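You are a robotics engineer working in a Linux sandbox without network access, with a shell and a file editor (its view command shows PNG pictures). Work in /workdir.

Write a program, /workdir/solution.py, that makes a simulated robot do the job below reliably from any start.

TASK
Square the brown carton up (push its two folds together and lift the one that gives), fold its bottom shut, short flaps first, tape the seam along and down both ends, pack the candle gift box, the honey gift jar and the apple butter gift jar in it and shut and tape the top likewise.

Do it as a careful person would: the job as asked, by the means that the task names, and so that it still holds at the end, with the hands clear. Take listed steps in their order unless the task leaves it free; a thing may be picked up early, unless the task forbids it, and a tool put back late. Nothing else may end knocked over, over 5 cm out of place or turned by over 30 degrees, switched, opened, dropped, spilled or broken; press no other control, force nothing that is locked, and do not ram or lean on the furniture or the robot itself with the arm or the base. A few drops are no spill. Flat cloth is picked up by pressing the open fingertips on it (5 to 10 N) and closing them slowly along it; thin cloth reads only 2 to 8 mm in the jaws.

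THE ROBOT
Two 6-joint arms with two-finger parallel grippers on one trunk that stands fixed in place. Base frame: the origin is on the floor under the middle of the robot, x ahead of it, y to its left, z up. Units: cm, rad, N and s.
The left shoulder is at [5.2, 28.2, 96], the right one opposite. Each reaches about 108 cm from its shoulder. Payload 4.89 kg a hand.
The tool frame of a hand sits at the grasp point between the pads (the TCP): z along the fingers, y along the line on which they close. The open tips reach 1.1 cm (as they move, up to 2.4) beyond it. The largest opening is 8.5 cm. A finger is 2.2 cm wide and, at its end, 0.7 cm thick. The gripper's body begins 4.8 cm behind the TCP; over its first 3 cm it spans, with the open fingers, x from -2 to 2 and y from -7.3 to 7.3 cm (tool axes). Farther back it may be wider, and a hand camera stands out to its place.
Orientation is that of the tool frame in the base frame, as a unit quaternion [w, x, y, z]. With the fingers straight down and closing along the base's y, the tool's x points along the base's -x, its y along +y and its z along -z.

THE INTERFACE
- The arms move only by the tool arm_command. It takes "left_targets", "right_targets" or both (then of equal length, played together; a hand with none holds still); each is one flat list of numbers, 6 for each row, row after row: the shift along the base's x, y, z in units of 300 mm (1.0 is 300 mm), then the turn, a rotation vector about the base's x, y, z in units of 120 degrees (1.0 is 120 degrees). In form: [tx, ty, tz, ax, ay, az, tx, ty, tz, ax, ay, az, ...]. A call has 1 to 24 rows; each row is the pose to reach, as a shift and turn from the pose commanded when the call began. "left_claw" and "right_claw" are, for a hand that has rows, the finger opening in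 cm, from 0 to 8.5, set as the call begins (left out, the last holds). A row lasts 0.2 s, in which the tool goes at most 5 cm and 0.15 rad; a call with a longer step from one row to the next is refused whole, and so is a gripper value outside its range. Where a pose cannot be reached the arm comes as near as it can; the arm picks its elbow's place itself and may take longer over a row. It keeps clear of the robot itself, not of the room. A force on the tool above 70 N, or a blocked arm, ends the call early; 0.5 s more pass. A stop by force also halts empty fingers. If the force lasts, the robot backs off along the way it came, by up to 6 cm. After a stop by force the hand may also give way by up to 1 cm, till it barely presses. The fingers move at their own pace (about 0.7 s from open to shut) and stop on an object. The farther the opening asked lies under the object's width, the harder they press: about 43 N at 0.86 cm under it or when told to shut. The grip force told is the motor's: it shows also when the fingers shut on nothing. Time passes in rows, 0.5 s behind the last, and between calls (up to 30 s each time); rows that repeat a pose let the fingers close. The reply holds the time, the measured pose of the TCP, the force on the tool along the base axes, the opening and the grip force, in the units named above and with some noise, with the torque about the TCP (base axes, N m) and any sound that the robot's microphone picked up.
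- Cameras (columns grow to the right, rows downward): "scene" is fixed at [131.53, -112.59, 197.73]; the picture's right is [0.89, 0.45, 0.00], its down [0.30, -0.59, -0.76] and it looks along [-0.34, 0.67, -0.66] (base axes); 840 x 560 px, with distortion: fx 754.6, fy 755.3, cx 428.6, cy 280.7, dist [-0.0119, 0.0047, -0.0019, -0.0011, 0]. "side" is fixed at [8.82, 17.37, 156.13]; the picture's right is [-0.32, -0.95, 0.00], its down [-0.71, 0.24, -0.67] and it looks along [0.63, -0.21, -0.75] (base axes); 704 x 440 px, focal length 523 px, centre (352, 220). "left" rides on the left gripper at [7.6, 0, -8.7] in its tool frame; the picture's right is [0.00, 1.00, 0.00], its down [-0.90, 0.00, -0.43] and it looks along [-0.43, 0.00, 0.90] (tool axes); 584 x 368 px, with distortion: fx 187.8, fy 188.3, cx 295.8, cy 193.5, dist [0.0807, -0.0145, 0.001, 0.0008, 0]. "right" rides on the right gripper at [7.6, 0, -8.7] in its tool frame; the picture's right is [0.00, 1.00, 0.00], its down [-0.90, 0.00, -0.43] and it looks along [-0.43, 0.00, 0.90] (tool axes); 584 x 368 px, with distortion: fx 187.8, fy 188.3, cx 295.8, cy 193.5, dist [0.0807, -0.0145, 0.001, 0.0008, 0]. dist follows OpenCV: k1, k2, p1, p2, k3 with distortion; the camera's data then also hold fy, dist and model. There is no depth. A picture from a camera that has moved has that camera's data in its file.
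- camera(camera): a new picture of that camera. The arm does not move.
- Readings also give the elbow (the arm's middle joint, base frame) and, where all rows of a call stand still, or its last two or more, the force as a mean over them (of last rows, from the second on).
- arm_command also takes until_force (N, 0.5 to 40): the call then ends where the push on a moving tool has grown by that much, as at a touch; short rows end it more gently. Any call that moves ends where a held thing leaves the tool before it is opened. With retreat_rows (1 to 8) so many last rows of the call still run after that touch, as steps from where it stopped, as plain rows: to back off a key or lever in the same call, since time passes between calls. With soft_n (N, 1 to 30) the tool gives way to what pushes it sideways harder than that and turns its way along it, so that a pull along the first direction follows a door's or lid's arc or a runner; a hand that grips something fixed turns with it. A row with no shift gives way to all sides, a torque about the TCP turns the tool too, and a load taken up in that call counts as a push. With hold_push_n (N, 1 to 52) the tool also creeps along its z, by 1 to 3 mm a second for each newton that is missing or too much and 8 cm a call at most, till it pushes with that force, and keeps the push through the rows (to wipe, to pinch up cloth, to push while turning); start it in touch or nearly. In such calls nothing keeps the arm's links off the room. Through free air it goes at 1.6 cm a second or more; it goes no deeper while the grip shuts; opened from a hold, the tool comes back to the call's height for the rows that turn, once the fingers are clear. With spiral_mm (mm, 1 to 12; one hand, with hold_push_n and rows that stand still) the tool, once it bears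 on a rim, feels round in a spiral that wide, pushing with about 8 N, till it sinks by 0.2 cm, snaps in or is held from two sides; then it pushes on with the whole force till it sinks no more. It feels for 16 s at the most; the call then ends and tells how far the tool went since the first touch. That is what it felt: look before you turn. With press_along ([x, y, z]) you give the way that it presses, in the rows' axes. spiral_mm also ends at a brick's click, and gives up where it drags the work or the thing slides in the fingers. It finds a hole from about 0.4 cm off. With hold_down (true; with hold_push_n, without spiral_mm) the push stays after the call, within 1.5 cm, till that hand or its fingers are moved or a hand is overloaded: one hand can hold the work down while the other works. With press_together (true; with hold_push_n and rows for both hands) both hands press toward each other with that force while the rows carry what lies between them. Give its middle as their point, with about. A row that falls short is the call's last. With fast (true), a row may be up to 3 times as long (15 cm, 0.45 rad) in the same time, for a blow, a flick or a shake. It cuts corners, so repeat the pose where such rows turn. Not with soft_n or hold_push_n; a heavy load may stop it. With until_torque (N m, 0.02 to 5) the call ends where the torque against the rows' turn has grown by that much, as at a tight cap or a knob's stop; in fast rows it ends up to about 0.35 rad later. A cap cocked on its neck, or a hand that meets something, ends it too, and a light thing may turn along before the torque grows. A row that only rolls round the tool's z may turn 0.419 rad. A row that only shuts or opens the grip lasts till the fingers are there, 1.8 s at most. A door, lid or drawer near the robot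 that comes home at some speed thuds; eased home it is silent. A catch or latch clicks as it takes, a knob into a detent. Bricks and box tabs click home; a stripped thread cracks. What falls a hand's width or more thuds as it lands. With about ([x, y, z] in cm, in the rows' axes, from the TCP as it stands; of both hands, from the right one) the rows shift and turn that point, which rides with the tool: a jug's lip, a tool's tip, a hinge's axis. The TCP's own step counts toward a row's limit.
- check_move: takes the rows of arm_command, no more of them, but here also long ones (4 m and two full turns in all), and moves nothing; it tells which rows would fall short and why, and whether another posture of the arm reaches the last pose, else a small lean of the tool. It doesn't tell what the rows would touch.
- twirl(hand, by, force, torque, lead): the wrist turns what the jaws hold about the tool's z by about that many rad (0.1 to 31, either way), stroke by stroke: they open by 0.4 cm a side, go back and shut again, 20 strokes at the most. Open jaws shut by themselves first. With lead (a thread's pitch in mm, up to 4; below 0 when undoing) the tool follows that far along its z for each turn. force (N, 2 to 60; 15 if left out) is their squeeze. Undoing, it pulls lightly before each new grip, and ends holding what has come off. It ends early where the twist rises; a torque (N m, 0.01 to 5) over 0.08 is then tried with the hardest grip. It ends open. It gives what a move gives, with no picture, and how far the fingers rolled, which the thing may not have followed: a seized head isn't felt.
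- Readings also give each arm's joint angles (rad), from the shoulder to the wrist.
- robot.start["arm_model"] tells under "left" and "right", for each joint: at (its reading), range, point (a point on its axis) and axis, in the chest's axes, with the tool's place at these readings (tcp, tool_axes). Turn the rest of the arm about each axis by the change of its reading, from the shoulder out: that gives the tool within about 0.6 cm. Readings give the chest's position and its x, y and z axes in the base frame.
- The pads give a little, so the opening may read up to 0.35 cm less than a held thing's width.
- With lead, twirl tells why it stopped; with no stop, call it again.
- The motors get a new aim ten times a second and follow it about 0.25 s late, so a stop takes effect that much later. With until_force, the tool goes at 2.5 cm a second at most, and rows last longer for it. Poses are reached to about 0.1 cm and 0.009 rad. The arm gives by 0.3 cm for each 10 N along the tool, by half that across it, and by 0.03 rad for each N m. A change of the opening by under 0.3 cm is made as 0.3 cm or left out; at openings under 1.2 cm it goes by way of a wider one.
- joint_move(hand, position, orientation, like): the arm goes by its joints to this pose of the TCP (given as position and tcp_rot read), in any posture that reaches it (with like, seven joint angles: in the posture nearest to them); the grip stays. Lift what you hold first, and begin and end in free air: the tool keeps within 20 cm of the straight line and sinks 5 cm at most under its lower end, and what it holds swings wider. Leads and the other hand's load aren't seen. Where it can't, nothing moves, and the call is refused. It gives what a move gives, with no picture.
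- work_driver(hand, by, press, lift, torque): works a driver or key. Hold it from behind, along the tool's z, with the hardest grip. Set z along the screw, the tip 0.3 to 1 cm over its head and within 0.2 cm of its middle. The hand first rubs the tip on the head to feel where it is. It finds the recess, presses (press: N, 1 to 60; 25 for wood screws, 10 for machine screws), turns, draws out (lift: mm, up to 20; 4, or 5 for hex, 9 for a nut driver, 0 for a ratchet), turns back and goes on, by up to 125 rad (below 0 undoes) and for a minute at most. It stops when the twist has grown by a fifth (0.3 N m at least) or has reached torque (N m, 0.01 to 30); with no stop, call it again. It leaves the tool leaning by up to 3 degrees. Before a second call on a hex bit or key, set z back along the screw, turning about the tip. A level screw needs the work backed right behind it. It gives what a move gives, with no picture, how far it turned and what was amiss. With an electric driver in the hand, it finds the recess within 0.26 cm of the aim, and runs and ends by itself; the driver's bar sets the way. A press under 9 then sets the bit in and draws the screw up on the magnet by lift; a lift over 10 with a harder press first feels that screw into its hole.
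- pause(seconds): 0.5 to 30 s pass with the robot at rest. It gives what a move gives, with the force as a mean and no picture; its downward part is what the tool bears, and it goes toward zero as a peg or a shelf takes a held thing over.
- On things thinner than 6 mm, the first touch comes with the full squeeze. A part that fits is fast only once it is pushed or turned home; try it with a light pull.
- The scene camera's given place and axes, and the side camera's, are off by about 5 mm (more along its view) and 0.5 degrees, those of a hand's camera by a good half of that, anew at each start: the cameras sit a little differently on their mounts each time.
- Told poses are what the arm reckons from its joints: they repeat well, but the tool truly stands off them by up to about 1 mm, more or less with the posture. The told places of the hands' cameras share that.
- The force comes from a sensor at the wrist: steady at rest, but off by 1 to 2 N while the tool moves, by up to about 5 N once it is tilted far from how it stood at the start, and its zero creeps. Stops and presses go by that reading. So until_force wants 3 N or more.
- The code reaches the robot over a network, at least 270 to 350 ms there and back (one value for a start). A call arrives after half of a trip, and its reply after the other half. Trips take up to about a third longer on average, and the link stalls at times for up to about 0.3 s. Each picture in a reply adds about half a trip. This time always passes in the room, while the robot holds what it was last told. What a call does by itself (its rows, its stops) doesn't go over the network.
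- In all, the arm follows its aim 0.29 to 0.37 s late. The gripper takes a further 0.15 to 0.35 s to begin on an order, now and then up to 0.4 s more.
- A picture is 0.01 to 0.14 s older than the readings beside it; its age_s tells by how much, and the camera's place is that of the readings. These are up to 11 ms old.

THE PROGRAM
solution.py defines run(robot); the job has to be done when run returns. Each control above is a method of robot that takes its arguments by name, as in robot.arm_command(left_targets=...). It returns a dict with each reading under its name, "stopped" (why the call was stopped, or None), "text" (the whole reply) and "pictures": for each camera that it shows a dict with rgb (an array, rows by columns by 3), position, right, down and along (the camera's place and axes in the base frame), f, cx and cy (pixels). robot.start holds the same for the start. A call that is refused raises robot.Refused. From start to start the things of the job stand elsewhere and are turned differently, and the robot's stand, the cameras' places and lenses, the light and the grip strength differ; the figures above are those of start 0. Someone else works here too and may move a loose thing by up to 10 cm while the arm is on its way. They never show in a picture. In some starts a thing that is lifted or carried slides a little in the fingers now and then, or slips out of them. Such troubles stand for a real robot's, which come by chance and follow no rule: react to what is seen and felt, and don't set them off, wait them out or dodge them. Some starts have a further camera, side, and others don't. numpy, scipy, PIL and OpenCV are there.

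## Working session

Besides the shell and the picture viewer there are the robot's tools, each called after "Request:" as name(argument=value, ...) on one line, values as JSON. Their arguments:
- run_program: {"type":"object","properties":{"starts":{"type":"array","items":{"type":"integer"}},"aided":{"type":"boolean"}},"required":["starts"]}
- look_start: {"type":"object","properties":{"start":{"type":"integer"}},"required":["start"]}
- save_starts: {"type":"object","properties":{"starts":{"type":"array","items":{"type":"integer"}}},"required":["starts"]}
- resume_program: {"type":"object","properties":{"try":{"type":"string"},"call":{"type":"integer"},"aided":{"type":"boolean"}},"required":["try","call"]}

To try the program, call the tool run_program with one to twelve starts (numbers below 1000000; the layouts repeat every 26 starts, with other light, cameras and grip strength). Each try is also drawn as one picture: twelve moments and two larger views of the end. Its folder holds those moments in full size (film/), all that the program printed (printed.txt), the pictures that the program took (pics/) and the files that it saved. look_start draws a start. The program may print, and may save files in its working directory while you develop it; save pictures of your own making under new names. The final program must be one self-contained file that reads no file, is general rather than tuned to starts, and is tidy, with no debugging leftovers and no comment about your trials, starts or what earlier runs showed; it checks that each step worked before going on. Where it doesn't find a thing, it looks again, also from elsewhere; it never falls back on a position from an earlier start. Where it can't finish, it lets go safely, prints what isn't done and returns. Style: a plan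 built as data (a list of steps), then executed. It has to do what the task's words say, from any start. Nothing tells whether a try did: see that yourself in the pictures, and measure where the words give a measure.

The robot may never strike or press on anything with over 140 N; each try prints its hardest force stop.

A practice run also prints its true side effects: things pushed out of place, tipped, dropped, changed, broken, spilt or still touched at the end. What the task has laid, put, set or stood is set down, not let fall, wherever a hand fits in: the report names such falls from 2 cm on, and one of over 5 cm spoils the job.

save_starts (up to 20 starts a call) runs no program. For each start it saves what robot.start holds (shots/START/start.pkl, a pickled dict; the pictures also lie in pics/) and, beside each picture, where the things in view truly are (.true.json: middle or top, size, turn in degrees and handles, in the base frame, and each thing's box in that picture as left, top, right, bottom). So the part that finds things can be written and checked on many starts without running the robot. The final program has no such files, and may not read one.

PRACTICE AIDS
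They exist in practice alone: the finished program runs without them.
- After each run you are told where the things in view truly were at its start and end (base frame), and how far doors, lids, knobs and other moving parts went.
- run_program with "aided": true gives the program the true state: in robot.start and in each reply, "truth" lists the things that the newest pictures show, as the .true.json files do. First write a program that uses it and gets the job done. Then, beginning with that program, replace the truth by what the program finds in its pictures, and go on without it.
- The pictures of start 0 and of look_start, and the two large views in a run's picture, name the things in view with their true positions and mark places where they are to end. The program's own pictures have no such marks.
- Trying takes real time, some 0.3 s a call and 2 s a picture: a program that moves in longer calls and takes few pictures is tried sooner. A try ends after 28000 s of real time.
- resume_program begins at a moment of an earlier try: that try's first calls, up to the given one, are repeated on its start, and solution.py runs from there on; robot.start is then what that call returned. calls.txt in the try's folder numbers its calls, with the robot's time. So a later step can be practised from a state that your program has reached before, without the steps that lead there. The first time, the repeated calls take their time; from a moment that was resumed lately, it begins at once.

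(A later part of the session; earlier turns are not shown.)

```bash
cd /workdir; cat src/8b_gun.py; cat dev/spy.py; cat tmp/ends.py
```

```text
# ---------------------------------------------------------------- handling the tape gun

def over_grip(grip, distance=9.0):
    """The pose from which the fingers come over the handle."""
    return moved(grip, grip.R @ (GUN_GRIP.R[2] * distance - (0, 0, 3)))


def tipping_poses(spot):
    """Shut fingertips coming down beside the hub of a gun on edge, then pushing it on and upward, as it tilts."""
    points = [spot.at(ROLL[0], beside, height) for beside, height in ((8, 19), (8, 8.3), (4, 8.3), (0, 10.4), (-5, 10.4))]
    for tilt in range(0, 51, 5):
        R = leaning(outward('right', points[1]), tilt)
        poses = [Pose(point - R[:, 2] * tip_reach(0), R) for point in points]
        if room('right', *poses) > 2.5:
            break
    return poses


def flipping_poses(spot):
    """The hand on the end of the handle: raising it until the gun hangs, and, rolled over, laying it down again."""
    up = [Pose(spot.at(u, 0, z), camera_over(leaning(spot.u, tilt))) for u, z, tilt in ((-3, 3.3, 45), (-1, 14, 45), (9, 31, 50))]
    down = [Pose(spot.at(u, 0, z), leaning(spot.u, tilt))
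            for u, z, tilt in ((9, 31, 50), (11, 29.5, 62), (3, 20, 50), (-1.5, 12, 40), (-3, 3.6, 30))]
    return up, down


def gun_stations(kind, spot):
    """What the right hand has to reach in order to take the gun, or to right it, where it lies."""
    if kind in (GUN, GUN_ON_NOSE):
        grip = gun_grip_pose(kind, spot)
        return [Station({'right': pose}) for pose in (grip, over_grip(grip))]
    if kind is GUN_PLATE_UP:
        up, down = flipping_poses(spot)
        swung = [(0, beside, 18, 6.0) for beside in (-14, 14)]
        return [Station({'right': pose}) for pose in (up[0], up[-1], down[1], down[-1])] + [Station({'right': down[0]}, swung)]
    return [Station({'right': pose}) for pose in tipping_poses(spot)[1::3]]


def drag_points(kind, spot):
    """Points on top of the gun by which it can be dragged: the end of the handle, the roll, its near rim, the roller."""
    if kind in (GUN_ON_EDGE, GUN_ON_NOSE):
        return [vec(-4, 0, 3.2) if kind is GUN_ON_EDGE else vec(ROLL[0] + 1, 0, 11.3)]
    mirror = vec(1, 1 if kind is GUN else -1, 1)
    roll = ROLL * mirror + UP * 5.3
    return [vec(-5, 0, 4.6), roll, roll - 4.5 * spot.axes @ outward('right', spot.world(roll)), ROLLER * mirror + UP * 5.8]


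def dragged(spot, point, way, length):
    """Where the gun comes to lie when a point of it is drawn along a heading."""
    lever, yaw = 0.8 * (point[:2] - (11, 0)), spot.yaw
    for _ in range(length):
        yaw += math.degrees((lever[0] * sin(way - yaw) - lever[1] * cos(way - yaw)) / (25 + lever @ lever))
    return Spot(*(spot.world(point) + heading(way) * length)[:2], yaw).step(*-point[:2])


def slid_grip(slide):
    """The hand in the gun's frame after the roll has shifted by slide[:3] and the gun has pitched about it."""
    R = spin(vec(0, 1, 0), 5 * slide[3])
    return Pose(ROLL + R @ (GUN_GRIP.p - ROLL) - slide[:3], R @ GUN_GRIP.R)


class TapeGun:
    """Fetches the tape gun with the right hand however it lies, follows it in the fingers, and puts it back."""
    AROUND = ('table', GUN.name)

    def __init__(self, arms, eyes, planner):
        self.arms, self.eyes, self.planner, self.bench = arms, eyes, planner, planner.bench
        self.home, self.grip, self.first_sight, self.slide = None, GUN_GRIP, np.zeros(4), np.zeros(4)

    def look(self):
        return self.eyes.inspect(lambda match: self.eyes.look_over('right', match.spot.at(9), 33), *GUNS)

    def clearance(self, spot):
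        """The room that a gun lying at this spot has to the table's edge and to other things."""
        return min(self.planner.support(spot.step(8), 12, 3), self.bench.headroom(carpet(spot.step(9), 16, 6), self.AROUND))

    def ease(self, kind, spot):
        """The room that there is to take or right the gun at a spot."""
        ease = self.planner.margins(gun_stations(kind, spot), self.AROUND).min()
        if kind is GUN_ON_EDGE:
            landing = spot.step(0, -9)
            return min(ease, self.clearance(landing) + 3, FINGER_REACH - norm((landing.world(ROLL) - SHOULDER)[:2]))
        return ease

    def finger_on(self, point):
        """Shut fingertips on a point, as upright and as far beyond it as they can reach, with the room that they have."""
        choices = []
        for beyond, tilt, turn in itertools.product((0.5, 0.1, -0.3), range(20, 71, 3), (-9, 9, -14, 14)):
            way = spin(UP, turn) @ outward('right', point)
            pose = touching(point + way * (1.1 * cos(tilt) + beyond), UP, camera_over(leaning(way, tilt)), 0)
            choices.append((min(room('right', pose), 1.2) + 0.5 * beyond, pose))
        return max(choices, key=lambda choice: choice[0])[1]

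    def best_drag(self, kind, spot):
        """The fingers' pose, the shift and the spot after it, for the drag that leaves the gun easiest to handle, if any."""
        def finger_room(pose):
            return self.planner.margins([Station({'right': pose})], self.AROUND)[0]

        choices = []
        for rank, point in enumerate(drag_points(kind, spot)):
            finger = self.finger_on(spot.world(point))
            for way, length in itertools.product(range(0, 360, 15), (4, 8, 13, 19)) if finger_room(finger) > 0.1 else ():
                after, shift = dragged(spot, point, way, length), heading(way) * length
                lack = (min(self.clearance(after) - 3, 0) + min(finger_room(moved(finger, shift)) - 0.5, 0)
                        + min(self.clearance(dragged(spot, point, way, length // 2)) - min(self.clearance(spot), 0), 0))
                choices.append((min(self.ease(kind, after), 4) + 3 * lack - 0.05 * length - 0.3 * rank, finger, shift, after))
        return max(choices, key=lambda choice: choice[0], default=())[1:]

    def drag(self, kind, spot):
        best = self.best_drag(kind, spot)
        if not best:
            raise Trouble('the tape gun is out of reach')
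        finger, shift, after = best
        self.arms.travel({'right': moved(finger, UP * 4 - finger.R[:, 2] * 4)}, {'right': 0})
        self.arms.move({'right': moved(finger, UP * 2)}, step=1.5)
        if self.arms.feel('right', -UP * 4, force=6)[2] > finger.p[2] - 1.5:
            self.arms.shift('right', -UP * 0.4)
            self.arms.shift('right', shift, step=0.6)
            self.eyes.expect(kind, after)
        self.arms.shift('right', UP * 6 - finger.R[:, 2] * 2, step=1.5)

    def tip(self, spot):
        """Pushes a gun that stands on edge over onto its side plate."""
        above, beside, *through = tipping_poses(spot)
        self.arms.travel({'right': above}, {'right': 0})
        self.arms.approach({'right': beside})
        self.arms.move(*({'right': pose} for pose in through), step=0.5, until=12)
        self.arms.shift('right', UP * 8)
        self.eyes.expect(GUN, spot.step(0, -9))

    def look_closely(self, kind):
        def look(match):
            return self.eyes.look_from({'right': over_grip(gun_grip_pose(kind, match.spot))})

        return self.eyes.inspect(look, kind, tolerance=2.0).spot

    def close_on(self, kind, grip, opening, load):
        self.arms.travel({'right': over_grip(grip)}, {'right': 6})
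        self.arms.move({'right': over_grip(grip, 4)})
        self.arms.approach({'right': grip})
        self.arms.grip('right', kind, opening, 2.2, load)

    def flip(self):
        """Turns over a gun that lies plate up. Held lightly by the end of its handle, it pivots in the fingers."""
        spot = self.look_closely(GUN_PLATE_UP)
        up, down = flipping_poses(spot)
        self.close_on(GUN_PLATE_UP, up[0], 1.7, ())
        try:
            self.arms.move(*({'right': pose} for pose in up[1:]), step=1.0, turn=0.05)
            self.arms.swing('right', down[0], 1.7, turn=0.08)
            self.arms.move(*({'right': pose} for pose in down[1:]), step=0.7, turn=0.05)
        finally:
            self.arms.release('right', 6)
        self.arms.shift('right', UP * 8 - spot.u * 4)
        self.eyes.expect(GUN, spot)

    def make_ready(self, needed=1.0):
        """Rights the gun and drags it until the hand has the needed room at its handle. Tells how it lies then."""
        for _ in range(12):
            kind, spot = self.look()[:2]
            ease = self.ease(kind, spot)
            if kind in (GUN, GUN_ON_NOSE) and ease > needed:
                return kind
            self.arms.travel({'left': aside('left')})
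            if kind is GUN_PLATE_UP and ease > 1.0:
                self.flip()
            elif kind in (GUN_ON_EDGE, GUN_ON_NOSE) and self.ease(GUN_ON_EDGE, spot) > 1.0:
                self.tip(spot)
            else:
                self.drag(kind, spot)
        raise Trouble('the tape gun does not come to lie where it can be taken')

    def sight(self):
        """How the gun sits in the fingers by the hand's camera, in the terms of slid_grip."""
        hand, view = self.arms.pose('right'), self.eyes.take('right')[0]
        parts = (HUB, TAPE._replace(look='held tape'), HANDLE._replace(points=np.maximum(HANDLE.points, (2, -9, -9))))

        def misfit(slide):
            grip = slid_grip(slide)
            shape = [Part(part.look, hand.p + (part.points - grip.p) @ grip.R @ hand.R.T) for part in parts]
            return -sum(float((mask * votes).sum()) for mask, votes in view.outline(shape))

        slide = np.zeros(4)
        for size in (1.0, 0.3):
            options = {'initial_simplex': slide + size * np.eye(5, 4, -1), 'xatol': 0.01, 'fatol': 1.0}
            slide = minimize(misfit, slide, method='Nelder-Mead', options=options).x
        return slide

    def follow(self):
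        """Takes note if the gun has slid in the fingers. Tells whether they still hold it well enough for work."""
        slide = self.sight() - self.first_sight
        if np.abs(slide - self.slide).max() > 0.4:
            before, after = slid_grip(self.slide), slid_grip(slide)
            self.slide, self.grip = slide, Pose(self.grip.p + after.p - before.p, after.R)
            self.arms.load['right'] = gun_load(self.grip)
        along, beside, high = self.grip.p - GUN_GRIP.p
        return -4.5 < along < 2 and abs(beside) < 0.8 and abs(high) < 1.0 and abs(5 * slide[3]) < 12

    def take(self):
        kind = self.make_ready()
        spot = self.look_closely(kind) if kind is GUN else self.eyes.spot(kind)
        self.close_on(GUN, gun_grip_pose(kind, spot), 0, gun_load(GUN_GRIP))
        self.grip, self.first_sight, self.slide = GUN_GRIP, self.sight(), np.zeros(4)
        if not self.home or kind is GUN and not self.in_the_way():
            self.home = spot
        self.arms.shift('right', UP * 4, step=1.5)

    def put_back(self):
        arms = self.arms
        if arms.held['right'] is GUN:
            arms.travel({'right': moved(gun_grip_pose(GUN, self.home, self.grip), UP * 5)})
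            self.follow()
            grip = gun_grip_pose(GUN, self.home, self.grip)
            arms.move({'right': moved(grip, UP * 2.5)}, step=1.0)
            arms.feel('right', -UP * 4.5, force=3.5)
            arms.release('right', 6)
            arms.shift('right', UP * 6 - grip.R[:, 2] * 4)
            self.eyes.expect(GUN, self.home)

    def in_the_way(self):
        return np.linalg.norm((extent(self.eyes.known[GUN.name]) - self.planner.work.p)[:, :2], axis=1).min() < 27

    def clear_away(self):
        """Finds the gun if it has slipped from the hand, and takes it away if it lies near the carton."""
        if self.eyes.astray(GUN):
            self.eyes.hunt(*GUNS)
        if self.home and self.in_the_way():
            self.take()
            self.put_back()

    def tidy(self):
        self.clear_away()
        if self.make_ready(-math.inf) is not GUN:
            self.take()
            self.put_back()


# ---------------------------------------------------------------- reaching a gun that lies too far away

def rake_grip(box):
    """The right hand low on the near end of the candle box, so that the box lengthens the fingers."""
    return Pose(box.at(-4.6, 0, 2.2), camera_over(leaning(box.u, 62)))


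def pointing(place):
    """Heading away from the right shoulder, and a little aside, to keep the wrist off the end of its range."""
    return Spot(*place[:2], bearing(outward('right', place)) + 11)


def rake_pose(gun, gap=0.0):
    """The hand with the side of the box against the end of the gun's handle, and as far past it as the arm allows."""
    for beyond in np.arange(2.5, -0.6, -0.25):
        box = pointing(gun.at(-6.2, -1)).step(beyond - 6, -2.4 - gap)
        grip, edge, dip = rake_grip(box), box.at(6), spin(box.v, 9)
        pose = Pose(edge + UP * 1.5 + dip @ (grip.p - edge), dip @ grip.R)
        if room('right', pose) > 0.2:
            break
    return pose


class Rake:
    """Swings the gun's handle toward the robot with the candle box, if the fingers alone cannot get at the gun."""

    def __init__(self, arms, eyes, planner, gifts, gun):
        self.arms, self.eyes, self.planner, self.gifts, self.gun = arms, eyes, planner, gifts, gun

    def needed(self, gun):
        return self.gun.ease(GUN, gun) <= 1 and not self.gun.best_drag(GUN, gun)

    def suits(self, box):
        stations = [Station({'right': moved(rake_grip(box), UP * height)}) for height in (0, 8)]
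        return min(self.planner.margins(stations, without).min() - least
                   for without, least in (((CANDLES.name,), 0.1), (('table', CANDLES.name), 1.2))) > 0

    def take(self):
        """Lays the box so that it points away from the right shoulder, and takes it by its end. Tells the grip."""
        arms, gifts, width = self.arms, self.gifts, HANDLING[CANDLES.name].width
        gifts.recover(CANDLES)
        hand = gifts.hands_for(CANDLES)[0]
        box = next(filter(self.suits, map(pointing, self.planner.parkings(CANDLES, hand, -math.inf))), None)
        if box is None:
            raise Trouble('there is no place to take the candle box by its end')
        gifts.pick(hand, CANDLES)
        gifts.put_on_table(hand, CANDLES, box.p, [box.yaw])
        arms.travel({'left': aside('left', 40)})
        seen = self.eyes.inspect(lambda _: self.eyes.look_from({'right': moved(rake_grip(box), UP * 8 - box.u * 4)}), CANDLES).spot
        grip = rake_grip(Spot(*seen.p[:2], box.yaw + wrap(seen.yaw - box.yaw, 180)))
        arms.approach({'right': grip})
        arms.grip('right', CANDLES, width - 0.45, width, [(*(seen.at(u, 0, 1.6) - grip.p) @ grip.R, 3.0) for u in (-3, 3)])
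        arms.shift('right', UP * 8)
        return grip

    def swing(self, gun):
        track = [gun.step(11.7 + angle / 10, 0, -angle).step(-11) for angle in range(0, 46, 5)]
        self.arms.travel({'right': moved(rake_pose(gun, 1.5), UP * 7)})
        self.arms.approach({'right': rake_pose(gun, 1.5)})
        self.arms.move(*({'right': rake_pose(spot)} for spot in track), {'right': rake_pose(track[-1], 2)}, step=0.4)
        self.arms.shift('right', UP * 6)
< truncated lines 299-330 >
...n.follow():
            raise Slipped('the tape gun has slid too far in the fingers')

    def gauge(self, spot):
        """Touches the table with the roller, to learn how far it stands from the hand."""
        self.arms.travel(self.at(spot, self.WAITING, 5, 90, 0, 0))
        self.check_hold()
        self.arms.move(self.at(spot, self.WAITING, 2, 90, 0, 0), step=1.5)
        early = self.arms.feel('right', -UP * 4, force=3.5)[2] - self.at(spot, self.WAITING, 0, 90, 0, 0)['right'].p[2]
        self.gun.grip = moved(self.gun.grip, vec(-early, 0, 0))
        self.arms.shift('right', UP * 3)

    def shut_flaps(self, spot, hinge):
        self.arms.travel({'left': moved(straddle(spot, hinge, 30)[0], UP * 5)}, {'left': 8.5})
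        for angle in (30, 40, 47, 55, 65, 80, 90):
            pose, opening = straddle(spot, hinge, angle)
            self.arms.move({'left': pose}, step=0.4, claws={'left': opening})

    def roll(self, spot, track, facing, rest, press):
        """Rolls along a face through (u, z, lean), adjusting the press to the force felt. Tells the last press."""
        normal = spot.u * cos(facing) + UP * sin(facing)
        for u, z, lean in track:
            self.arms.move(self.at(spot, u, z, facing, press, lean), step=0.6, turn=0.08)
            press = float(np.clip(press + 0.5 * (self.PRESS - (self.arms.force('right') - rest) @ normal), -10, 30))
        return press

    def up_far_end(self, spot, top):
        """Sets the tape on the far end and rolls it up onto the top. Tells the force of the hanging gun."""
        arms, at, low = self.arms, partial(self.at, spot), top - self.TAB
        arms.move(at(END + 2.5, low, 0, 0, 0), step=2.0)
        self.check_hold()
        arms.move(at(END + 2.5, low, 0, 0, 0))
        rest = arms.force('right')
        far = END + (arms.feel('right', -spot.u * 4.5, force=3) - at(END, low, 0, 0, 0)['right'].p) @ spot.u
        self.check_hold()
        arms.shift('left', -UP * 0.6, step=0.3)
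        self.roll(spot, [(far, z, 0) for z in (low, low, top - 4.3, top - 2.5, top - 1)], 0, rest, self.PRESS)
        arms.move(*(at(far - 0.45 + 0.45 * cos(facing), top - 0.45 + 0.45 * sin(facing), facing, self.PRESS, 0)
                    for facing in range(15, 91, 15)), step=0.25)
        return rest

    def along_seam(self, spot, top, rest):
        """Rolls along the top. Half way, once the tape holds the flaps, the left hand makes room and pins the carton."""
        arms, pin = self.arms, pin_pose(spot, top)
        press = self.roll(spot, [(u, top, 0) for u in (10, 8.5, 6, 3)], 90, rest, self.PRESS + 3)
        arms.shift('left', UP * 3, step=0.5)
        arms.shift('left', spot.v * 10 - spot.u * 8 + UP * 3)
        arms.swing('left', moved(pin, spot.v * 6 - spot.u * 5 + UP * 4), 0)
        arms.move({'left': moved(pin, UP * 1.5)})
        arms.move({'left': moved(pin, -UP * 0.9)}, step=0.3)
        self.roll(spot, [(u, top, lean) for u, lean in ((0, 8), (-3, 17), (-6, 25), (-8.5, 31), (-10.6, 35))], 90, rest, press)

    def down_near_end(self, spot, top, rest):
        """Takes the roller round the near edge without a load, rolls down, and tilts the gun until its blade cuts."""
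        arms, at, near = self.arms, partial(self.at, spot), -END - 0.25
        arms.move(*(at(near + 0.2 + 0.2 * cos(facing), top - 0.1 + 0.2 * sin(facing), facing, 0, lean)
                    for facing, lean in ((90, 38), (120, 44), (150, 50), (180, 56))), step=0.4)
        for _ in range(5):
            arms.move(at(near, top - 1.1, 180, 0, 56), step=0.4)
            if (arms.force('right') - rest)[2] < 8:
                break
            near -= 0.35
            arms.move(at(near + 0.35, top, 180, 0, 56), at(near, top, 180, 0, 56), step=0.4)
        track = [(near + 0.45, top - down, 56) for down in (1.4, 1.4, 2.4, 3.5, 4.6, self.TAB)]
        press = self.roll(spot, track, 180, arms.force('right'), self.PRESS)
        arms.heard = ''
        for lean in (52, 48, 46, *range(44, 37, -1)):
            arms.move(at(*track[-1][:2], 180, press - 3, lean), step=0.4)
            if 'snap' in arms.heard:
                break
        arms.shift('right', -spot.u * (4 if 'snap' in arms.heard else 14), step=1.0)

    def lay_strip(self, kind, spot, hinge):
        arms, at, top = self.arms, partial(self.at, spot), hinge + 0.4
        self.gauge(spot)
        self.shut_flaps(spot, hinge)
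        rest = self.up_far_end(spot, top)
        self.along_seam(spot, top, rest)
        self.down_near_end(spot, top, rest)
        self.eyes.expect(kind, spot, (90, 90, 90, 90))
        arms.shift('left', UP * 4, step=1.0)
        arms.shift('left', spot.v * 12 + UP * 6)
        arms.move(at(-END - 4, top + 5, 180, 0, 42), at(END + 4, top + 5, 90, 0, 0), at(self.WAITING, top - 2, 90, 0, 0),
                  at(self.WAITING, 5, 90, 0, 0), step=2.0)

    def look_by_left(self, kind):
        return self.eyes.inspect(lambda match: self.eyes.look_from({'left': watch_poses(match)['left']}), kind).spot

    def tape(self, kind, hinge):
        if self.eyes.astray(GUN):
            self.look_by_left(kind)
        self.gun.clear_away()
        spot = self.carton.settle(kind).spot
        if self.eyes.sees_tape(spot, hinge + 0.4):
            return
        self.gun.take()
        if not self.look_by_left(kind).near(spot, 1.5, 3):
            raise Trouble('the carton has moved')
        self.lay_strip(kind, spot, hinge)
        self.gun.put_back()
        if not self.eyes.sees_tape(self.carton.look(kind).spot, hinge + 0.4):
            raise Trouble('the tape does not run along the seam and down both ends')




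# ======== development only
import json, traceback, time as _time, builtins
_log = open('log.txt', 'w')
def print(*a):
    _log.write(' '.join(str(x) for x in a) + '\n'); _log.flush()
TRUTH = {}; NOW = set(); CLOCK = [0, 0]
OPT = globals().get('OPT', {})
class Spy:
    def __init__(s, robot):
        s.r = robot; s.Refused = robot.Refused; s.start = dict(robot.start); s.note(robot.start)
        if OPT.get('noside', False): s.start['pictures'] = {k: v for k, v in s.start['pictures'].items() if k != 'side'}
        s.tl = open('truth.jsonl', 'w'); s.fl = open('forces.txt', 'w')
    def note(s, r):
        t = r.get('truth')
        if t:
            NOW.clear()
            for k in (t['things'] if isinstance(t, dict) else t): TRUTH[k['name']] = k; NOW.add(k['name'])
        CLOCK[0] = r.get('t', CLOCK[0])
    def __getattr__(s, name):
        def call(**kw):
            CLOCK[1] += 1
            r = getattr(s.r, name)(**kw); s.note(r)
            if name == 'camera':
                s.tl.write(json.dumps([CLOCK[1], kw['camera'], r.get('truth')]) + '\n'); s.tl.flush()
            else:
                who = [f.name for f in traceback.extract_stack() if f.name not in ('call', 'play', 'move', 'run', 'attempt', '<module>', 'wrapped', 'shift')][-2:]
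                s.fl.write('%d %.0f %s ' % (CLOCK[1], r['t'], '.'.join(who)) + ' '.join('%s %s F%s w%.1f g%.0f' % (h[0], np.round(JOB.planner.work.local(vec(*r[h + '_position'])) if JOB.planner.work else r[h + '_position'], 1), np.round((JOB.planner.work.axes if JOB.planner.work else np.eye(3)) @ r[h + '_contact_force']).astype(int), r[h + '_grip_width'], r[h + '_grip_force']) for h in HANDS) + ' ' + str(r['stopped'] or '')[:60] + ' '.join(re.findall(r'heard:.*', r['text'])) + '\n'); s.fl.flush()
                extra = [l for l in r['text'].split('\n') if 'out of reach' in l or 'thud' in l or 'snap' in l]
                if r['stopped'] and 'changed' not in r['stopped']: extra.append(r['stopped'])
                if r['stopped'] and 'left the tool' in r['stopped']: extra = ['SLIP z %.0f %.0f' % (r['left_position'][2] - 74, r['right_position'][2] - 74)] + extra[:-1]
                if extra and extra != ['heard: snap']: print('   !!', CLOCK[1], '.'.join(who), [e[:110] for e in extra])
                big = max(norm(r[h + '_contact_force']) for h in HANDS)
                if big > 30 and 'open_up' not in who: print('   force', CLOCK[1], '.'.join(who), round(big))
            return r
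        return call
def tflaps(side):
    return [round(TRUTH.get('brown carton %s %s flap' % (s, side), {}).get('now', -999)) for s in ('left', 'right', 'front', 'back')]
def carton_truth(kind):
    c = TRUTH.get('brown carton')
    if not c: return None
    sp = Spot(*c['centre'][:2], c['yaw'])
    if kind is FLAT: return sp.step(7.5)
    if kind is TUBE: return sp
    b = TRUTH.get('brown carton back wall'); l = TRUTH.get('brown carton left wall'); r = TRUTH.get('brown carton right wall')
    for a, bb, along in ((l, r, 0), (c, b, 90)):
        if a and bb and a['name'] in NOW and bb['name'] in NOW and not (along and kind is LYING):
            d = vec(*bb['centre']) - a['centre']
            return Spot(*((vec(*bb['centre']) + a['centre']) / 2)[:2], bearing(d) + along)
def err(m):
    t = None
    if m.kind.name == 'carton': t = carton_truth(m.kind)
    elif m.kind.name == GUN.name and 'red tape gun' in NOW:
        g = TRUTH['red tape gun']; t = Spot(*g['handles'][0][:2], g['yaw'])
    elif m.kind.name in TRUTH: t = Spot(*TRUTH[m.kind.name]['centre'][:2], TRUTH[m.kind.name]['yaw'])
    e = '' if t is None else 'err %.1f %.1f %.0f' % (*m.spot.local(t.p)[:2], wrap(t.yaw - m.spot.yaw, 180) if m.kind.period else 0)
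    if m.kind.name == GUN.name and t: e += ' tilt %s' % g.get('tilt')
    if 'gift' in m.kind.name and t: e += ' tilt %s' % TRUTH[m.kind.name].get('tilt')
    if m.kind is TUBE: e += ' wall %s' % TRUTH.get('brown carton right wall', {}).get('now')
    if m.kind is BOTTOM_UP or m.kind is UPRIGHT: e += ' %s' % tflaps('bottom' if m.kind is BOTTOM_UP else 'top')
    return e
KN = {id(FLAT): 'flat', id(TUBE): 'tube', id(LYING): 'lying', id(BOTTOM_UP): 'botup', id(UPRIGHT): 'upright', id(GUN): 'gun', id(GUN_PLATE_UP): 'gun-plate', id(GUN_ON_EDGE): 'gun-edge', id(GUN_ON_NOSE): 'gun-nose'}
def show(m): return '%s %.1f %.1f %.0f %s s%.2f%s %s' % (KN.get(id(m.kind), m.kind.name[:6] + ('-lying' if 'jar' in m.kind.name and m.kind.period else '')), *m.spot.p[:2], wrap(m.spot.yaw), [round(x) for x in m.extras] or '', m.score, '' if m.sound else '!', err(m))
_keep = Eyes.keep
def keep(s, m):
    if m.sound: print('   see', CLOCK[1], show(m))
    _keep(s, m)
Eyes.keep = keep
_seek = Eyes.seek
def seek(s, views, *kinds):
    ok = _seek(s, views, *kinds)
    if not ok or len(s.known) == 5: print('   seek', CLOCK[1], kinds[0].name, ok)
    return ok
Eyes.seek = seek
_follow = TapeGun.follow
def follow(s):
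    ok = _follow(s)
    if s.slide.any() or not ok: print('   hold', CLOCK[1], (s.grip.p - GUN_GRIP.p).round(1), 'pitch %.1f' % (5 * s.slide[3]), ok)
    return ok
TapeGun.follow = follow
for _n in ('drag', 'tip', 'flip'):
    def _w(name, f):
        def wrapped(s, *a):
            print('   do', CLOCK[1], name); return f(s, *a)
        setattr(TapeGun, name, wrapped)
    _w(_n, getattr(TapeGun, _n))
_choose = Planner.choose
def choose(s):
    try: _choose(s)
    finally: print('   square %.0f %.0f %.0f m%.1f work %.0f %.0f %.0f m%.1f' % (*s.square.p[:2], s.square.yaw, s.squaring_margins(s.square).min(), *s.work.p[:2], s.work.yaw, s.making_margins(s.work).min()))
Planner.choose = choose
_attempt = Job.attempt
def attempt(s, step):
    print('==', step.what, 'call', CLOCK[1], 't %.0f' % CLOCK[0])
    if OPT.get('until') == step.what: return False
    return _attempt(s, step)
Job.attempt = attempt
_init = Job.__init__
def init(s, robot):
    global JOB
    JOB = s; _init(s, robot)
Job.__init__ = init
_run = run
def run(robot):
    try: _run(Spy(robot))
    except Exception: print(traceback.format_exc()[-700:])
import pickle, glob
def _kinds(): return [k for k in globals().values() if isinstance(k, Kind)]
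def _sp(s): return s and (s.p[0], s.p[1], s.yaw)
def _ps(t): return t and Spot(*t)
def dump(j, what):
    ks = _kinds(); p = j.planner
    pickle.dump(dict(what=what, bench={k: v for k, v in j.bench.__dict__.items() if k != 'roofs'}, known={n: (([k is m.kind for k in ks] + [k.name == n for k in ks]).index(True) % len(ks), _sp(m.spot), m.extras) for n, m in j.eyes.known.items()},
                     plan=(_sp(p.square), _sp(p.work), p.busy), home=_sp(j.gun.home), origin=_sp(getattr(j.gun, 'origin', None))), open('state_%d.pkl' % CLOCK[1], 'wb'))
def restore(j):
    t, c = OPT['resume']; ks = _kinds()
    c0, f = max((n, f) for f in glob.glob('/workdir/runs/%s*/state_*.pkl' % t) for n in [int(f.split('_')[-1][:-4])] if n <= OPT.get('state', c))
    d = pickle.load(open(f, 'rb'))
    j.bench.__dict__.update(d['bench']); CLOCK[1] = c
    for n, (k, s, e) in d['known'].items(): j.eyes.known[n] = Match(ks[k], _ps(s), e, 0, False)
    j.planner.square, j.planner.work, j.planner.busy = _ps(d['plan'][0]), _ps(d['plan'][1]), d['plan'][2]
    j.gun.home = _ps(d['home'])
    if OPT.get('dropped'): j.gun.home = j.gun.home or j.eyes.spot(GUN); j.bench.note(GUN.name, None); j.arms.lost[GUN.name] = 'right', Spot(*j.arms.aim['right'].p[:2]).p
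    return d['what']
_attempt2 = Job.attempt
def attempt2(s, step):
    if OPT.get('resume'):
        if 'what' not in OPT: OPT['what'] = restore(s)
        if step.what != OPT['what']: return True
        del OPT['resume']
        if 'experiment' in globals(): experiment(s); return False
    dump(s, step.what)
    return _attempt2(s, step)
Job.attempt = attempt2
_inside = Gifts.look_inside
def inside(s, *a):
    off = _inside(s, *a); print('   in carton', CLOCK[1], off if off is None else (s.planner.work.axes @ off).round(1)); return off
Gifts.look_inside = inside
# ends.py prefix... : the views from both ends after each taping (works with or without the spy)
import sys,glob,json,os,cv2,numpy as np
sys.path.insert(0,'/workdir/tmp')
def num(f): return int(os.path.basename(f).split('_')[0])
rows=[]
for d in [d for a in sys.argv[2:] for d in sorted(glob.glob('/workdir/runs/%s*'%a))]:
    fs=sorted(glob.glob(d+'/pics/*.png'),key=num)
    pairs=[]
    for a,b in zip(fs,fs[1:]):
        if 'left' in a[-9:] and 'right' in b[-10:] and num(b)==num(a)+1:
            pa,pb=(np.array(json.load(open(f[:-4]+'.json'))['position']) for f in (a,b))
            if abs(pa[2]-pb[2])<1 and 35<np.linalg.norm(pa-pb)<75 and pa[2]<118: pairs.append((a,b,pa[2]))
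    hi=[i for i,p in enumerate(pairs) if p[2]>pairs[-1][2]+2.5]
    # after the bottom tape: the look before the carton is laid down
    lying=[i for i in range(1,len(pairs)) if pairs[i][2]<pairs[i-1][2]-2.5]
    k=int(sys.argv[1])
    sel=[pairs[-1]] if k==1 else [pairs[next(i for i in lying if i>5)-1],pairs[-1]]
    row=[]
    for p in sel:
        for f in p[:2]:
            im=cv2.imread(f)[20:280,170:420]
            cv2.putText(im,os.path.basename(d)[9:]+':'+str(num(f)),(2,14),0,.45,(0,255,255),1); row.append(im)
    rows.append(np.hstack(row))
n=3 if sys.argv[1]=='1' else 1
while len(rows)%n: rows.append(rows[0]*0)
cv2.imwrite('/workdir/tmp/a.png',np.vstack([np.hstack(rows[i:i+n]) for i in range(0,len(rows),n)]))
```

```bash
cd /workdir; sed -n 292,334p src/8b_gun.py; awk 'length>125{print FILENAME": "FNR": "length}' src/*.py; ls runs | tail -30
```

```text
    def swing(self, gun):
        track = [gun.step(11.7 + angle / 10, 0, -angle).step(-11) for angle in range(0, 46, 5)]
        self.arms.travel({'right': moved(rake_pose(gun, 1.5), UP * 7)})
        self.arms.approach({'right': rake_pose(gun, 1.5)})
        self.arms.move(*({'right': rake_pose(spot)} for spot in track), {'right': rake_pose(track[-1], 2)}, step=0.4)
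        self.arms.shift('right', UP * 6)
        self.eyes.expect(GUN, track[-1])

    def fetch(self):
        if self.needed(self.eyes.spot(GUN)) and self.needed(self.gun.look().spot):
            if room('right', rake_pose(self.eyes.spot(GUN), 1.5)) < 0:
                raise Trouble('the tape gun is out of reach')
            grip = self.take()
            try:
                self.swing(self.eyes.spot(GUN))
            finally:
                if self.arms.held['right']:
                    self.gifts.set_down('right', CANDLES, grip, 4)
            self.arms.lose('right', CANDLES)
            if self.needed(self.gun.look().spot):
                raise Trouble('the tape gun has not come within reach')
        self.gifts.clear_the_way()


# ---------------------------------------------------------------- taping

class Taper:
    """Lays a strip of tape over the carton's seam."""
    PRESS, TAB, WAITING = 6.5, 5.4, END + 13

    def __init__(self, arms, eyes, carton, gun):
        self.arms, self.eyes, self.carton, self.gun = arms, eyes, carton, gun

    def at(self, spot, *place):
        return {'right': roller_pose(spot, *place, self.gun.grip)}

    def check_hold(self):
        if not self.gun.follow():
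            raise Slipped('the tape gun has slid too far in the fingers')

    def gauge(self, spot):
        """Touches the table with the roller, to learn how far it stands from the hand."""
src/2_arms.py: 277: 127
src/2_arms.py: 278: 127
src/3_sight.py: 86: 126
src/3_sight.py: 177: 137
src/3_sight.py: 178: 128
src/3_sight.py: 201: 131
src/3_sight.py: 208: 132
src/3_sight.py: 210: 127
src/4_bench.py: 77: 132
src/5_eyes.py: 25: 126
src/5_eyes.py: 138: 130
src/5_eyes.py: 147: 126
src/6_poses.py: 18: 133
src/6_poses.py: 166: 127
src/6_poses.py: 177: 130
src/6_poses.py: 224: 128
src/6_poses.py: 251: 131
src/6_poses.py: 263: 132
src/7_carton.py: 27: 134
src/7_carton.py: 69: 128
src/7_carton.py: 128: 138
src/8a_gifts.py: 10: 130
src/8a_gifts.py: 47: 150
src/8a_gifts.py: 64: 136
src/8a_gifts.py: 84: 135
src/8a_gifts.py: 124: 140
src/8b_gun.py: 21: 130
src/8b_gun.py: 35: 127
src/8b_gun.py: 106: 126
src/8b_gun.py: 286: 131
src/8b_gun.py: 380: 127
068_start46
069_start46
070_start46
071_start30
071_start39
071_start41
071_start44
071_start48
071_start49
071_start50
071_start51
071_start56
071_start65
072_start51
073_start51
074_start51
075_start51
075_start77
076_start52
076_start53
076_start54
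076_start55
076_start57
076_start58
076_start59
076_start60
076_start61
076_start62
076_start63
076_start64
```

```bash
cd /workdir; cp -r src src_076; awk 'length>120{print FILENAME":"FNR":"$0}' src/*.py; cat dev/ed.py
```

```text
src/2_arms.py:128:    return max(1, math.ceil(norm(goal.p - start.p) / step - 1e-6), math.ceil(norm(twist(start.R, goal.R)) / turn - 1e-6))
src/2_arms.py:202:        """Goes on straight lines through stations, each with a pose for one hand or both; gently with a thing in hand."""
src/2_arms.py:277:            count = math.ceil(max(np.abs((target[hand] - now[hand]) * (3, 2.5, 1.5, 1, 1, 0.8)).max() for hand in HANDS) / 0.1)
src/2_arms.py:278:            rows += [{hand: now[hand] + (target[hand] - now[hand]) * k / count for hand in HANDS} for k in range(1, count + 1)]
src/3_sight.py:68:        return np.where(seen[..., 2:] > 1, seen[..., :2] / np.maximum(seen[..., 2:], 1) * self.focal + self.centre, -1e5)
src/3_sight.py:86:                votes = np.where(self.bench.read(self.bench.plain, self.on_level(pixels, TABLE)), votes, np.minimum(votes, 0))
src/3_sight.py:103:            cv2.fillConvexPoly(mask, cv2.convexHull(np.round((points - low) * 16).astype(np.int32)), 255, cv2.LINE_AA, 4)
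src/3_sight.py:117:    """The shares of an outline that speak for it and against it, how much of its colour lies just outside, and its area."""
src/3_sight.py:177:            seeds = [Spot(*peak[:2], yaw + wrap(turn, kind.period or 360)).step(*-centre[:2]) for turn in range(0, kind.period or 1, 12)]
src/3_sight.py:178:            rough.append(fit(views, kind, max(seeds, key=lambda seed: judge(views, kind, seed, kind.extras).score), finest=0.9))
src/3_sight.py:201:    return [Part('carton', np.vstack([base, base + vec(2 * HALF_WIDTH * cos(angle), 0, 2 * HALF_WIDTH * sin(angle) + 2 * BOARD)]))]
src/3_sight.py:208:        parts.append(Part('carton', np.vstack([block((sign * (END - r * sin(short)),), (-7.3, 7.3), (hinge - 0.3 + r * cos(short),))
src/3_sight.py:210:        parts.append(Part('carton', np.vstack([block((-10.9, 10.9), (sign * (SIDE - r * sin(long)),), (hinge + r * cos(long),))
src/3_sight.py:221:FLAT = Kind('carton', rigid(Part('carton', block((-HALF_FLAT, HALF_FLAT), (-HALF_TUBE, HALF_TUBE), (0, 1.0)))), 180, 0.45)
src/3_sight.py:223:LYING = Kind('carton', rigid(Part('carton', block((-END, END), (-HALF_TUBE, WALL / 2 + BOARD), (0, 2 * SIDE)))), 180, 0.3)
src/4_bench.py:14:    CELLS = np.dstack([*np.meshgrid(np.arange(230) + CORNER[0], np.arange(290) + CORNER[1]), np.full((290, 230), TABLE)])
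src/4_bench.py:65:        self.ground = np.minimum(np.max([np.where(behind, 2 + 2 * depth_inside(behind), -40), *slopes], axis=0), self.TALL)
src/4_bench.py:77:        heights = np.where((self.inset > -3) & ('table' not in without), np.maximum(self.ground, 0), self.ground).astype(np.float32)
src/5_eyes.py:17:            total += float((np.abs(light - cv2.blur(light, (9, 9))) / (light + 10))[shown].sum()) / max(shown.sum(), 1000)
src/5_eyes.py:25:    band = [[(u, JAR_RADIUS * sin(a), JAR_RADIUS * (1 + cos(a))) for a in range(-50, 51, 10)] for u in np.arange(1.9, 3, 0.2)]
src/5_eyes.py:50:                for view in self.look_from({hand: overlook(hand, place - short * outward(hand, place), height + higher)})]
src/5_eyes.py:87:            views += self.look_from({hand: overlook(hand, quarters[index] - short * outward(hand, quarters[index]), height)
src/5_eyes.py:110:        if name in self.arms.lost and self.seek(self.look_over(*self.arms.lost[name], 42) + self.take(*self.fixed), *kinds):
src/5_eyes.py:131:        """Whether the last look from both ends shows a strip, unlike the card beside it, all along and down both ends."""
src/5_eyes.py:138:        tabs = [contrast(view, [(side * END, top - down) for down in (1.5, 2.5, 3.5)]) for view, side in zip(self.views, (-1, 1))]
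src/5_eyes.py:147:            match = best_of([fit(views, kind, before.spot, before.extras if kind is before.kind else None) for kind in kinds])
src/6_poses.py:15:        return {hand: overlook(hand, match.spot.p + vec(0, side, 0), 30) for hand, side in (('left', 17), ('right', -17))}
src/6_poses.py:18:    return {hand: within_reach(hand, Pose(spot.at(z=max(top, 15) + 7) + out * 19, leaning(-out, 28))) for hand, out in at_ends(spot)}
src/6_poses.py:63:    return {hand: flap_pose(spot.at(z=hinge - 0.05) + out * HALF_LENGTH, out, angle, 5.5 - max(angle, 0) / 145, 22, 3, gap)
src/6_poses.py:69:    return {hand: flap_pose(spot.at(z=hinge + 0.15) + out * HALF_WIDTH, out, angle, 5.5 - max(angle, 0) / 100, lean, 6, gap)
src/6_poses.py:86:    return touching(spot.at(-3, 0, hinge + 5.6 * cos(angle) + BOARD * sin(angle)), UP, leaning(spot.u, 25), opening), opening
src/6_poses.py:133:    return Pose(spot.at(*how.place) + UP * how.height, spin(-spot.v, how.tilt) @ frame(-UP, -spot.v * np.sign(how.place[1])))
src/6_poses.py:155:                for place in ((SIDE, 0, 3), (HALF_TUBE, 0, 3), (13, 0.25, 0), (16, 0.45, 0), (HALF_TUBE, 1, 3), (6, 1, 3))]
src/6_poses.py:161:        stations += [Station({'left': straddle(spot, hinge, 90)[0], 'right': roller_pose(spot, *place)}, gun_load(GUN_GRIP))
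src/6_poses.py:166:    stations += [Station(lifted(clamp_poses(spot, height, share, 5.5), 8)) for height in (SIDE, HALF_TUBE) for share in (0, 1)]
src/6_poses.py:177:    return [body(hand, joints(hand, pose)[0], station.load if hand == 'right' else ())[1] for hand, pose in station.poses.items()]
src/6_poses.py:214:        routes.append([a.toward(b, share) for a, b in ((start, shifted), (shifted, goal)) for share in np.linspace(0, 1, 5)])
src/6_poses.py:215:        rooms = [min(3.0, *(self.bench.headroom(carpet(spot, HALF_FLAT, HALF_TUBE), self.MOVABLE) for spot in route[2:]))
src/6_poses.py:222:            return seed.step(*climb(lambda state: worth(seed.step(*state)), vec(0, 0, 0), (1, 1, 3), [(-40, 40)] * 3, 4, 1))
src/6_poses.py:224:        seeds = [Spot(*start.toward(Spot(60, -5), share).p[:2], yaw) for share in (0, 0.3, 0.6, 0.9) for yaw in (-45, -65, -85)]
src/6_poses.py:241:        stations = squaring_stations(self.square) + carrying_stations(self.square, self.work) + making_stations(self.work)
src/6_poses.py:251:        return (np.hypot(np.maximum(beside, 0), np.maximum(self.busy[:, 2] - TABLE - JAR_HEIGHT, 0)) - self.busy[:, 3]).min(axis=1)
src/6_poses.py:263:            if self.margins([Station({hand: Pose(place + UP * 4, leaning(outward(hand, place), 0))})], ('table', kind.name))[0] > 3:
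src/7_carton.py:21:        self.arms.move({hand: within_reach(hand, pose) for hand, pose in lifted(self.arms.aim, height).items()}, step=2.0)
src/7_carton.py:27:            on_table = min(self.planner.bench.read(self.planner.bench.inset, pose.p) for poses in stations for pose in poses.values())
src/7_carton.py:31:                      if reach * abs(cos(way)) <= HALF_FLAT - 2.5 and reach * abs(sin(way)) <= HALF_TUBE - 2.5), key=worth)
src/7_carton.py:69:                                                      (30, 0.4, 0.5, 1.3), (45, 0.2, 0.3, 1.6), (60, 0.0, 0.1, 1.6))), step=0.6)
src/7_carton.py:82:        arms.move({'left': heel_pose(spot, 0, 0.5)}, {'left': heel_pose(spot, 38, 1.0)}, {'left': heel_pose(spot, 38, 0.5)},
src/7_carton.py:128:            opened = [{'left': moved(held['left'], -apart * gap), 'right': moved(held['right'], apart * gap)} for gap in (0.85, 3.4, 5.9)]
src/8a_gifts.py:10:    return Pose(spot.at(z=JAR_RADIUS * cos(turn) + JAR_HEIGHT / 2 * sin(turn)) - 0.6 * R[:, 2], R if side > 0 else camera_over(R))
src/8a_gifts.py:26:        margins = self.planner.margins([Station({hand: pose}), Station({hand: moved(pose, UP * 10)})], ('table', kind.name))
src/8a_gifts.py:47:        arms.grip(hand, kind, how.width - 0.45, how.width, [(how.offset + x, 0, how.height - 2.7, 3.0) for x in (2.7 - how.radius, how.radius - 2.7)])
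src/8a_gifts.py:64:        pose, spot = max(((self.best_grasp(hand, kind, spot), spot) for spot in spots), key=lambda pair: self.ease(hand, kind, pair[0]))
src/8a_gifts.py:75:        eases = {hand: min(self.ease(hand, kind, self.best_grasp(hand, kind, self.eyes.spot(kind))), 1.5) for hand in HANDS}
src/8a_gifts.py:84:            return min(*self.planner.margins(stations, ('table', kind.name)), 2.0, self.planner.margins(stations, (kind.name,))[0] * 4)
src/8a_gifts.py:124:                if not self.eyes.inspect(lambda _: self.eyes.look_from({hand: self.arms.aim[hand]}), kind).spot.near(Spot(*place[:2]), 2.5):
src/8b_gun.py:10:    points = [spot.at(ROLL[0], beside, height) for beside, height in ((8, 19), (8, 8.3), (4, 8.3), (0, 10.4), (-5, 10.4))]
src/8b_gun.py:21:    up = [Pose(spot.at(u, 0, z), camera_over(leaning(spot.u, tilt))) for u, z, tilt in ((-3, 3.3, 45), (-1, 14, 45), (9, 31, 50))]
src/8b_gun.py:35:        return [Station({'right': pose}) for pose in (up[0], up[-1], down[1], down[-1])] + [Station({'right': down[0]}, swung)]
src/8b_gun.py:40:    """Points on top of the gun by which it can be dragged: the end of the handle, the roll, its near rim, the roller."""
src/8b_gun.py:45:    return [vec(-5, 0, 4.6), roll, roll - 4.5 * spot.axes @ outward('right', spot.world(roll)), ROLLER * mirror + UP * 5.8]
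src/8b_gun.py:75:        return min(self.planner.support(spot.step(8), 12, 3), self.bench.headroom(carpet(spot.step(9), 16, 6), self.AROUND))
src/8b_gun.py:86:        """Shut fingertips on a point, as upright and as far beyond it as they can reach, with the room that they have."""
src/8b_gun.py:95:        """The fingers' pose, the shift and the spot after it, for the drag that leaves the gun easiest to handle, if any."""
src/8b_gun.py:102:            for way, length in itertools.product(range(0, 360, 15), (4, 8, 13, 19)) if finger_room(finger) > 0.1 else ():
src/8b_gun.py:106:                choices.append((min(self.ease(kind, after), 4) + 3 * lack - 0.05 * length - 0.3 * rank, finger, shift, after))
src/8b_gun.py:286:        seen = self.eyes.inspect(lambda _: self.eyes.look_from({'right': moved(rake_grip(box), UP * 8 - box.u * 4)}), CANDLES).spot
src/8b_gun.py:289:        arms.grip('right', CANDLES, width - 0.45, width, [(*(seen.at(u, 0, 1.6) - grip.p) @ grip.R, 3.0) for u in (-3, 3)])
src/8b_gun.py:372:        """Rolls along the top. Half way, once the tape holds the flaps, the left hand makes room and pins the carton."""
src/8b_gun.py:380:        self.roll(spot, [(u, top, lean) for u, lean in ((0, 8), (-3, 17), (-6, 25), (-8.5, 31), (-10.6, 35))], 90, rest, press)
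src/8b_gun.py:412:        arms.move(at(-END - 4, top + 5, 180, 0, 42), at(END + 4, top + 5, 90, 0, 0), at(self.WAITING, top - 2, 90, 0, 0),
src/9_plan.py:42:        for action in (*(partial(self.arms.back_off, hand) for hand in HANDS), self.gun.put_back, self.gifts.put_down_held):
def sub(f,*pairs):
    f=f if '.' in f else f+'.py'
    f='/workdir/src/'+f if not f.startswith('/') else f
    s=open(f).read()
    for a,b in zip(pairs[::2],pairs[1::2]):
        assert s.count(a)==1,(f,a,s.count(a))
        s=s.replace(a,b)
    open(f,'w').write(s)
def cut(f,a,b,new):
    f=f if '.' in f else f+'.py'
    f='/workdir/src/'+f
    s=open(f).read(); assert s.count(a)==1,(f,a,s.count(a))
    i=s.index(a); j=s.index(b,i+1) if b else len(s)
    open(f,'w').write(s[:i]+new+s[j:])
```

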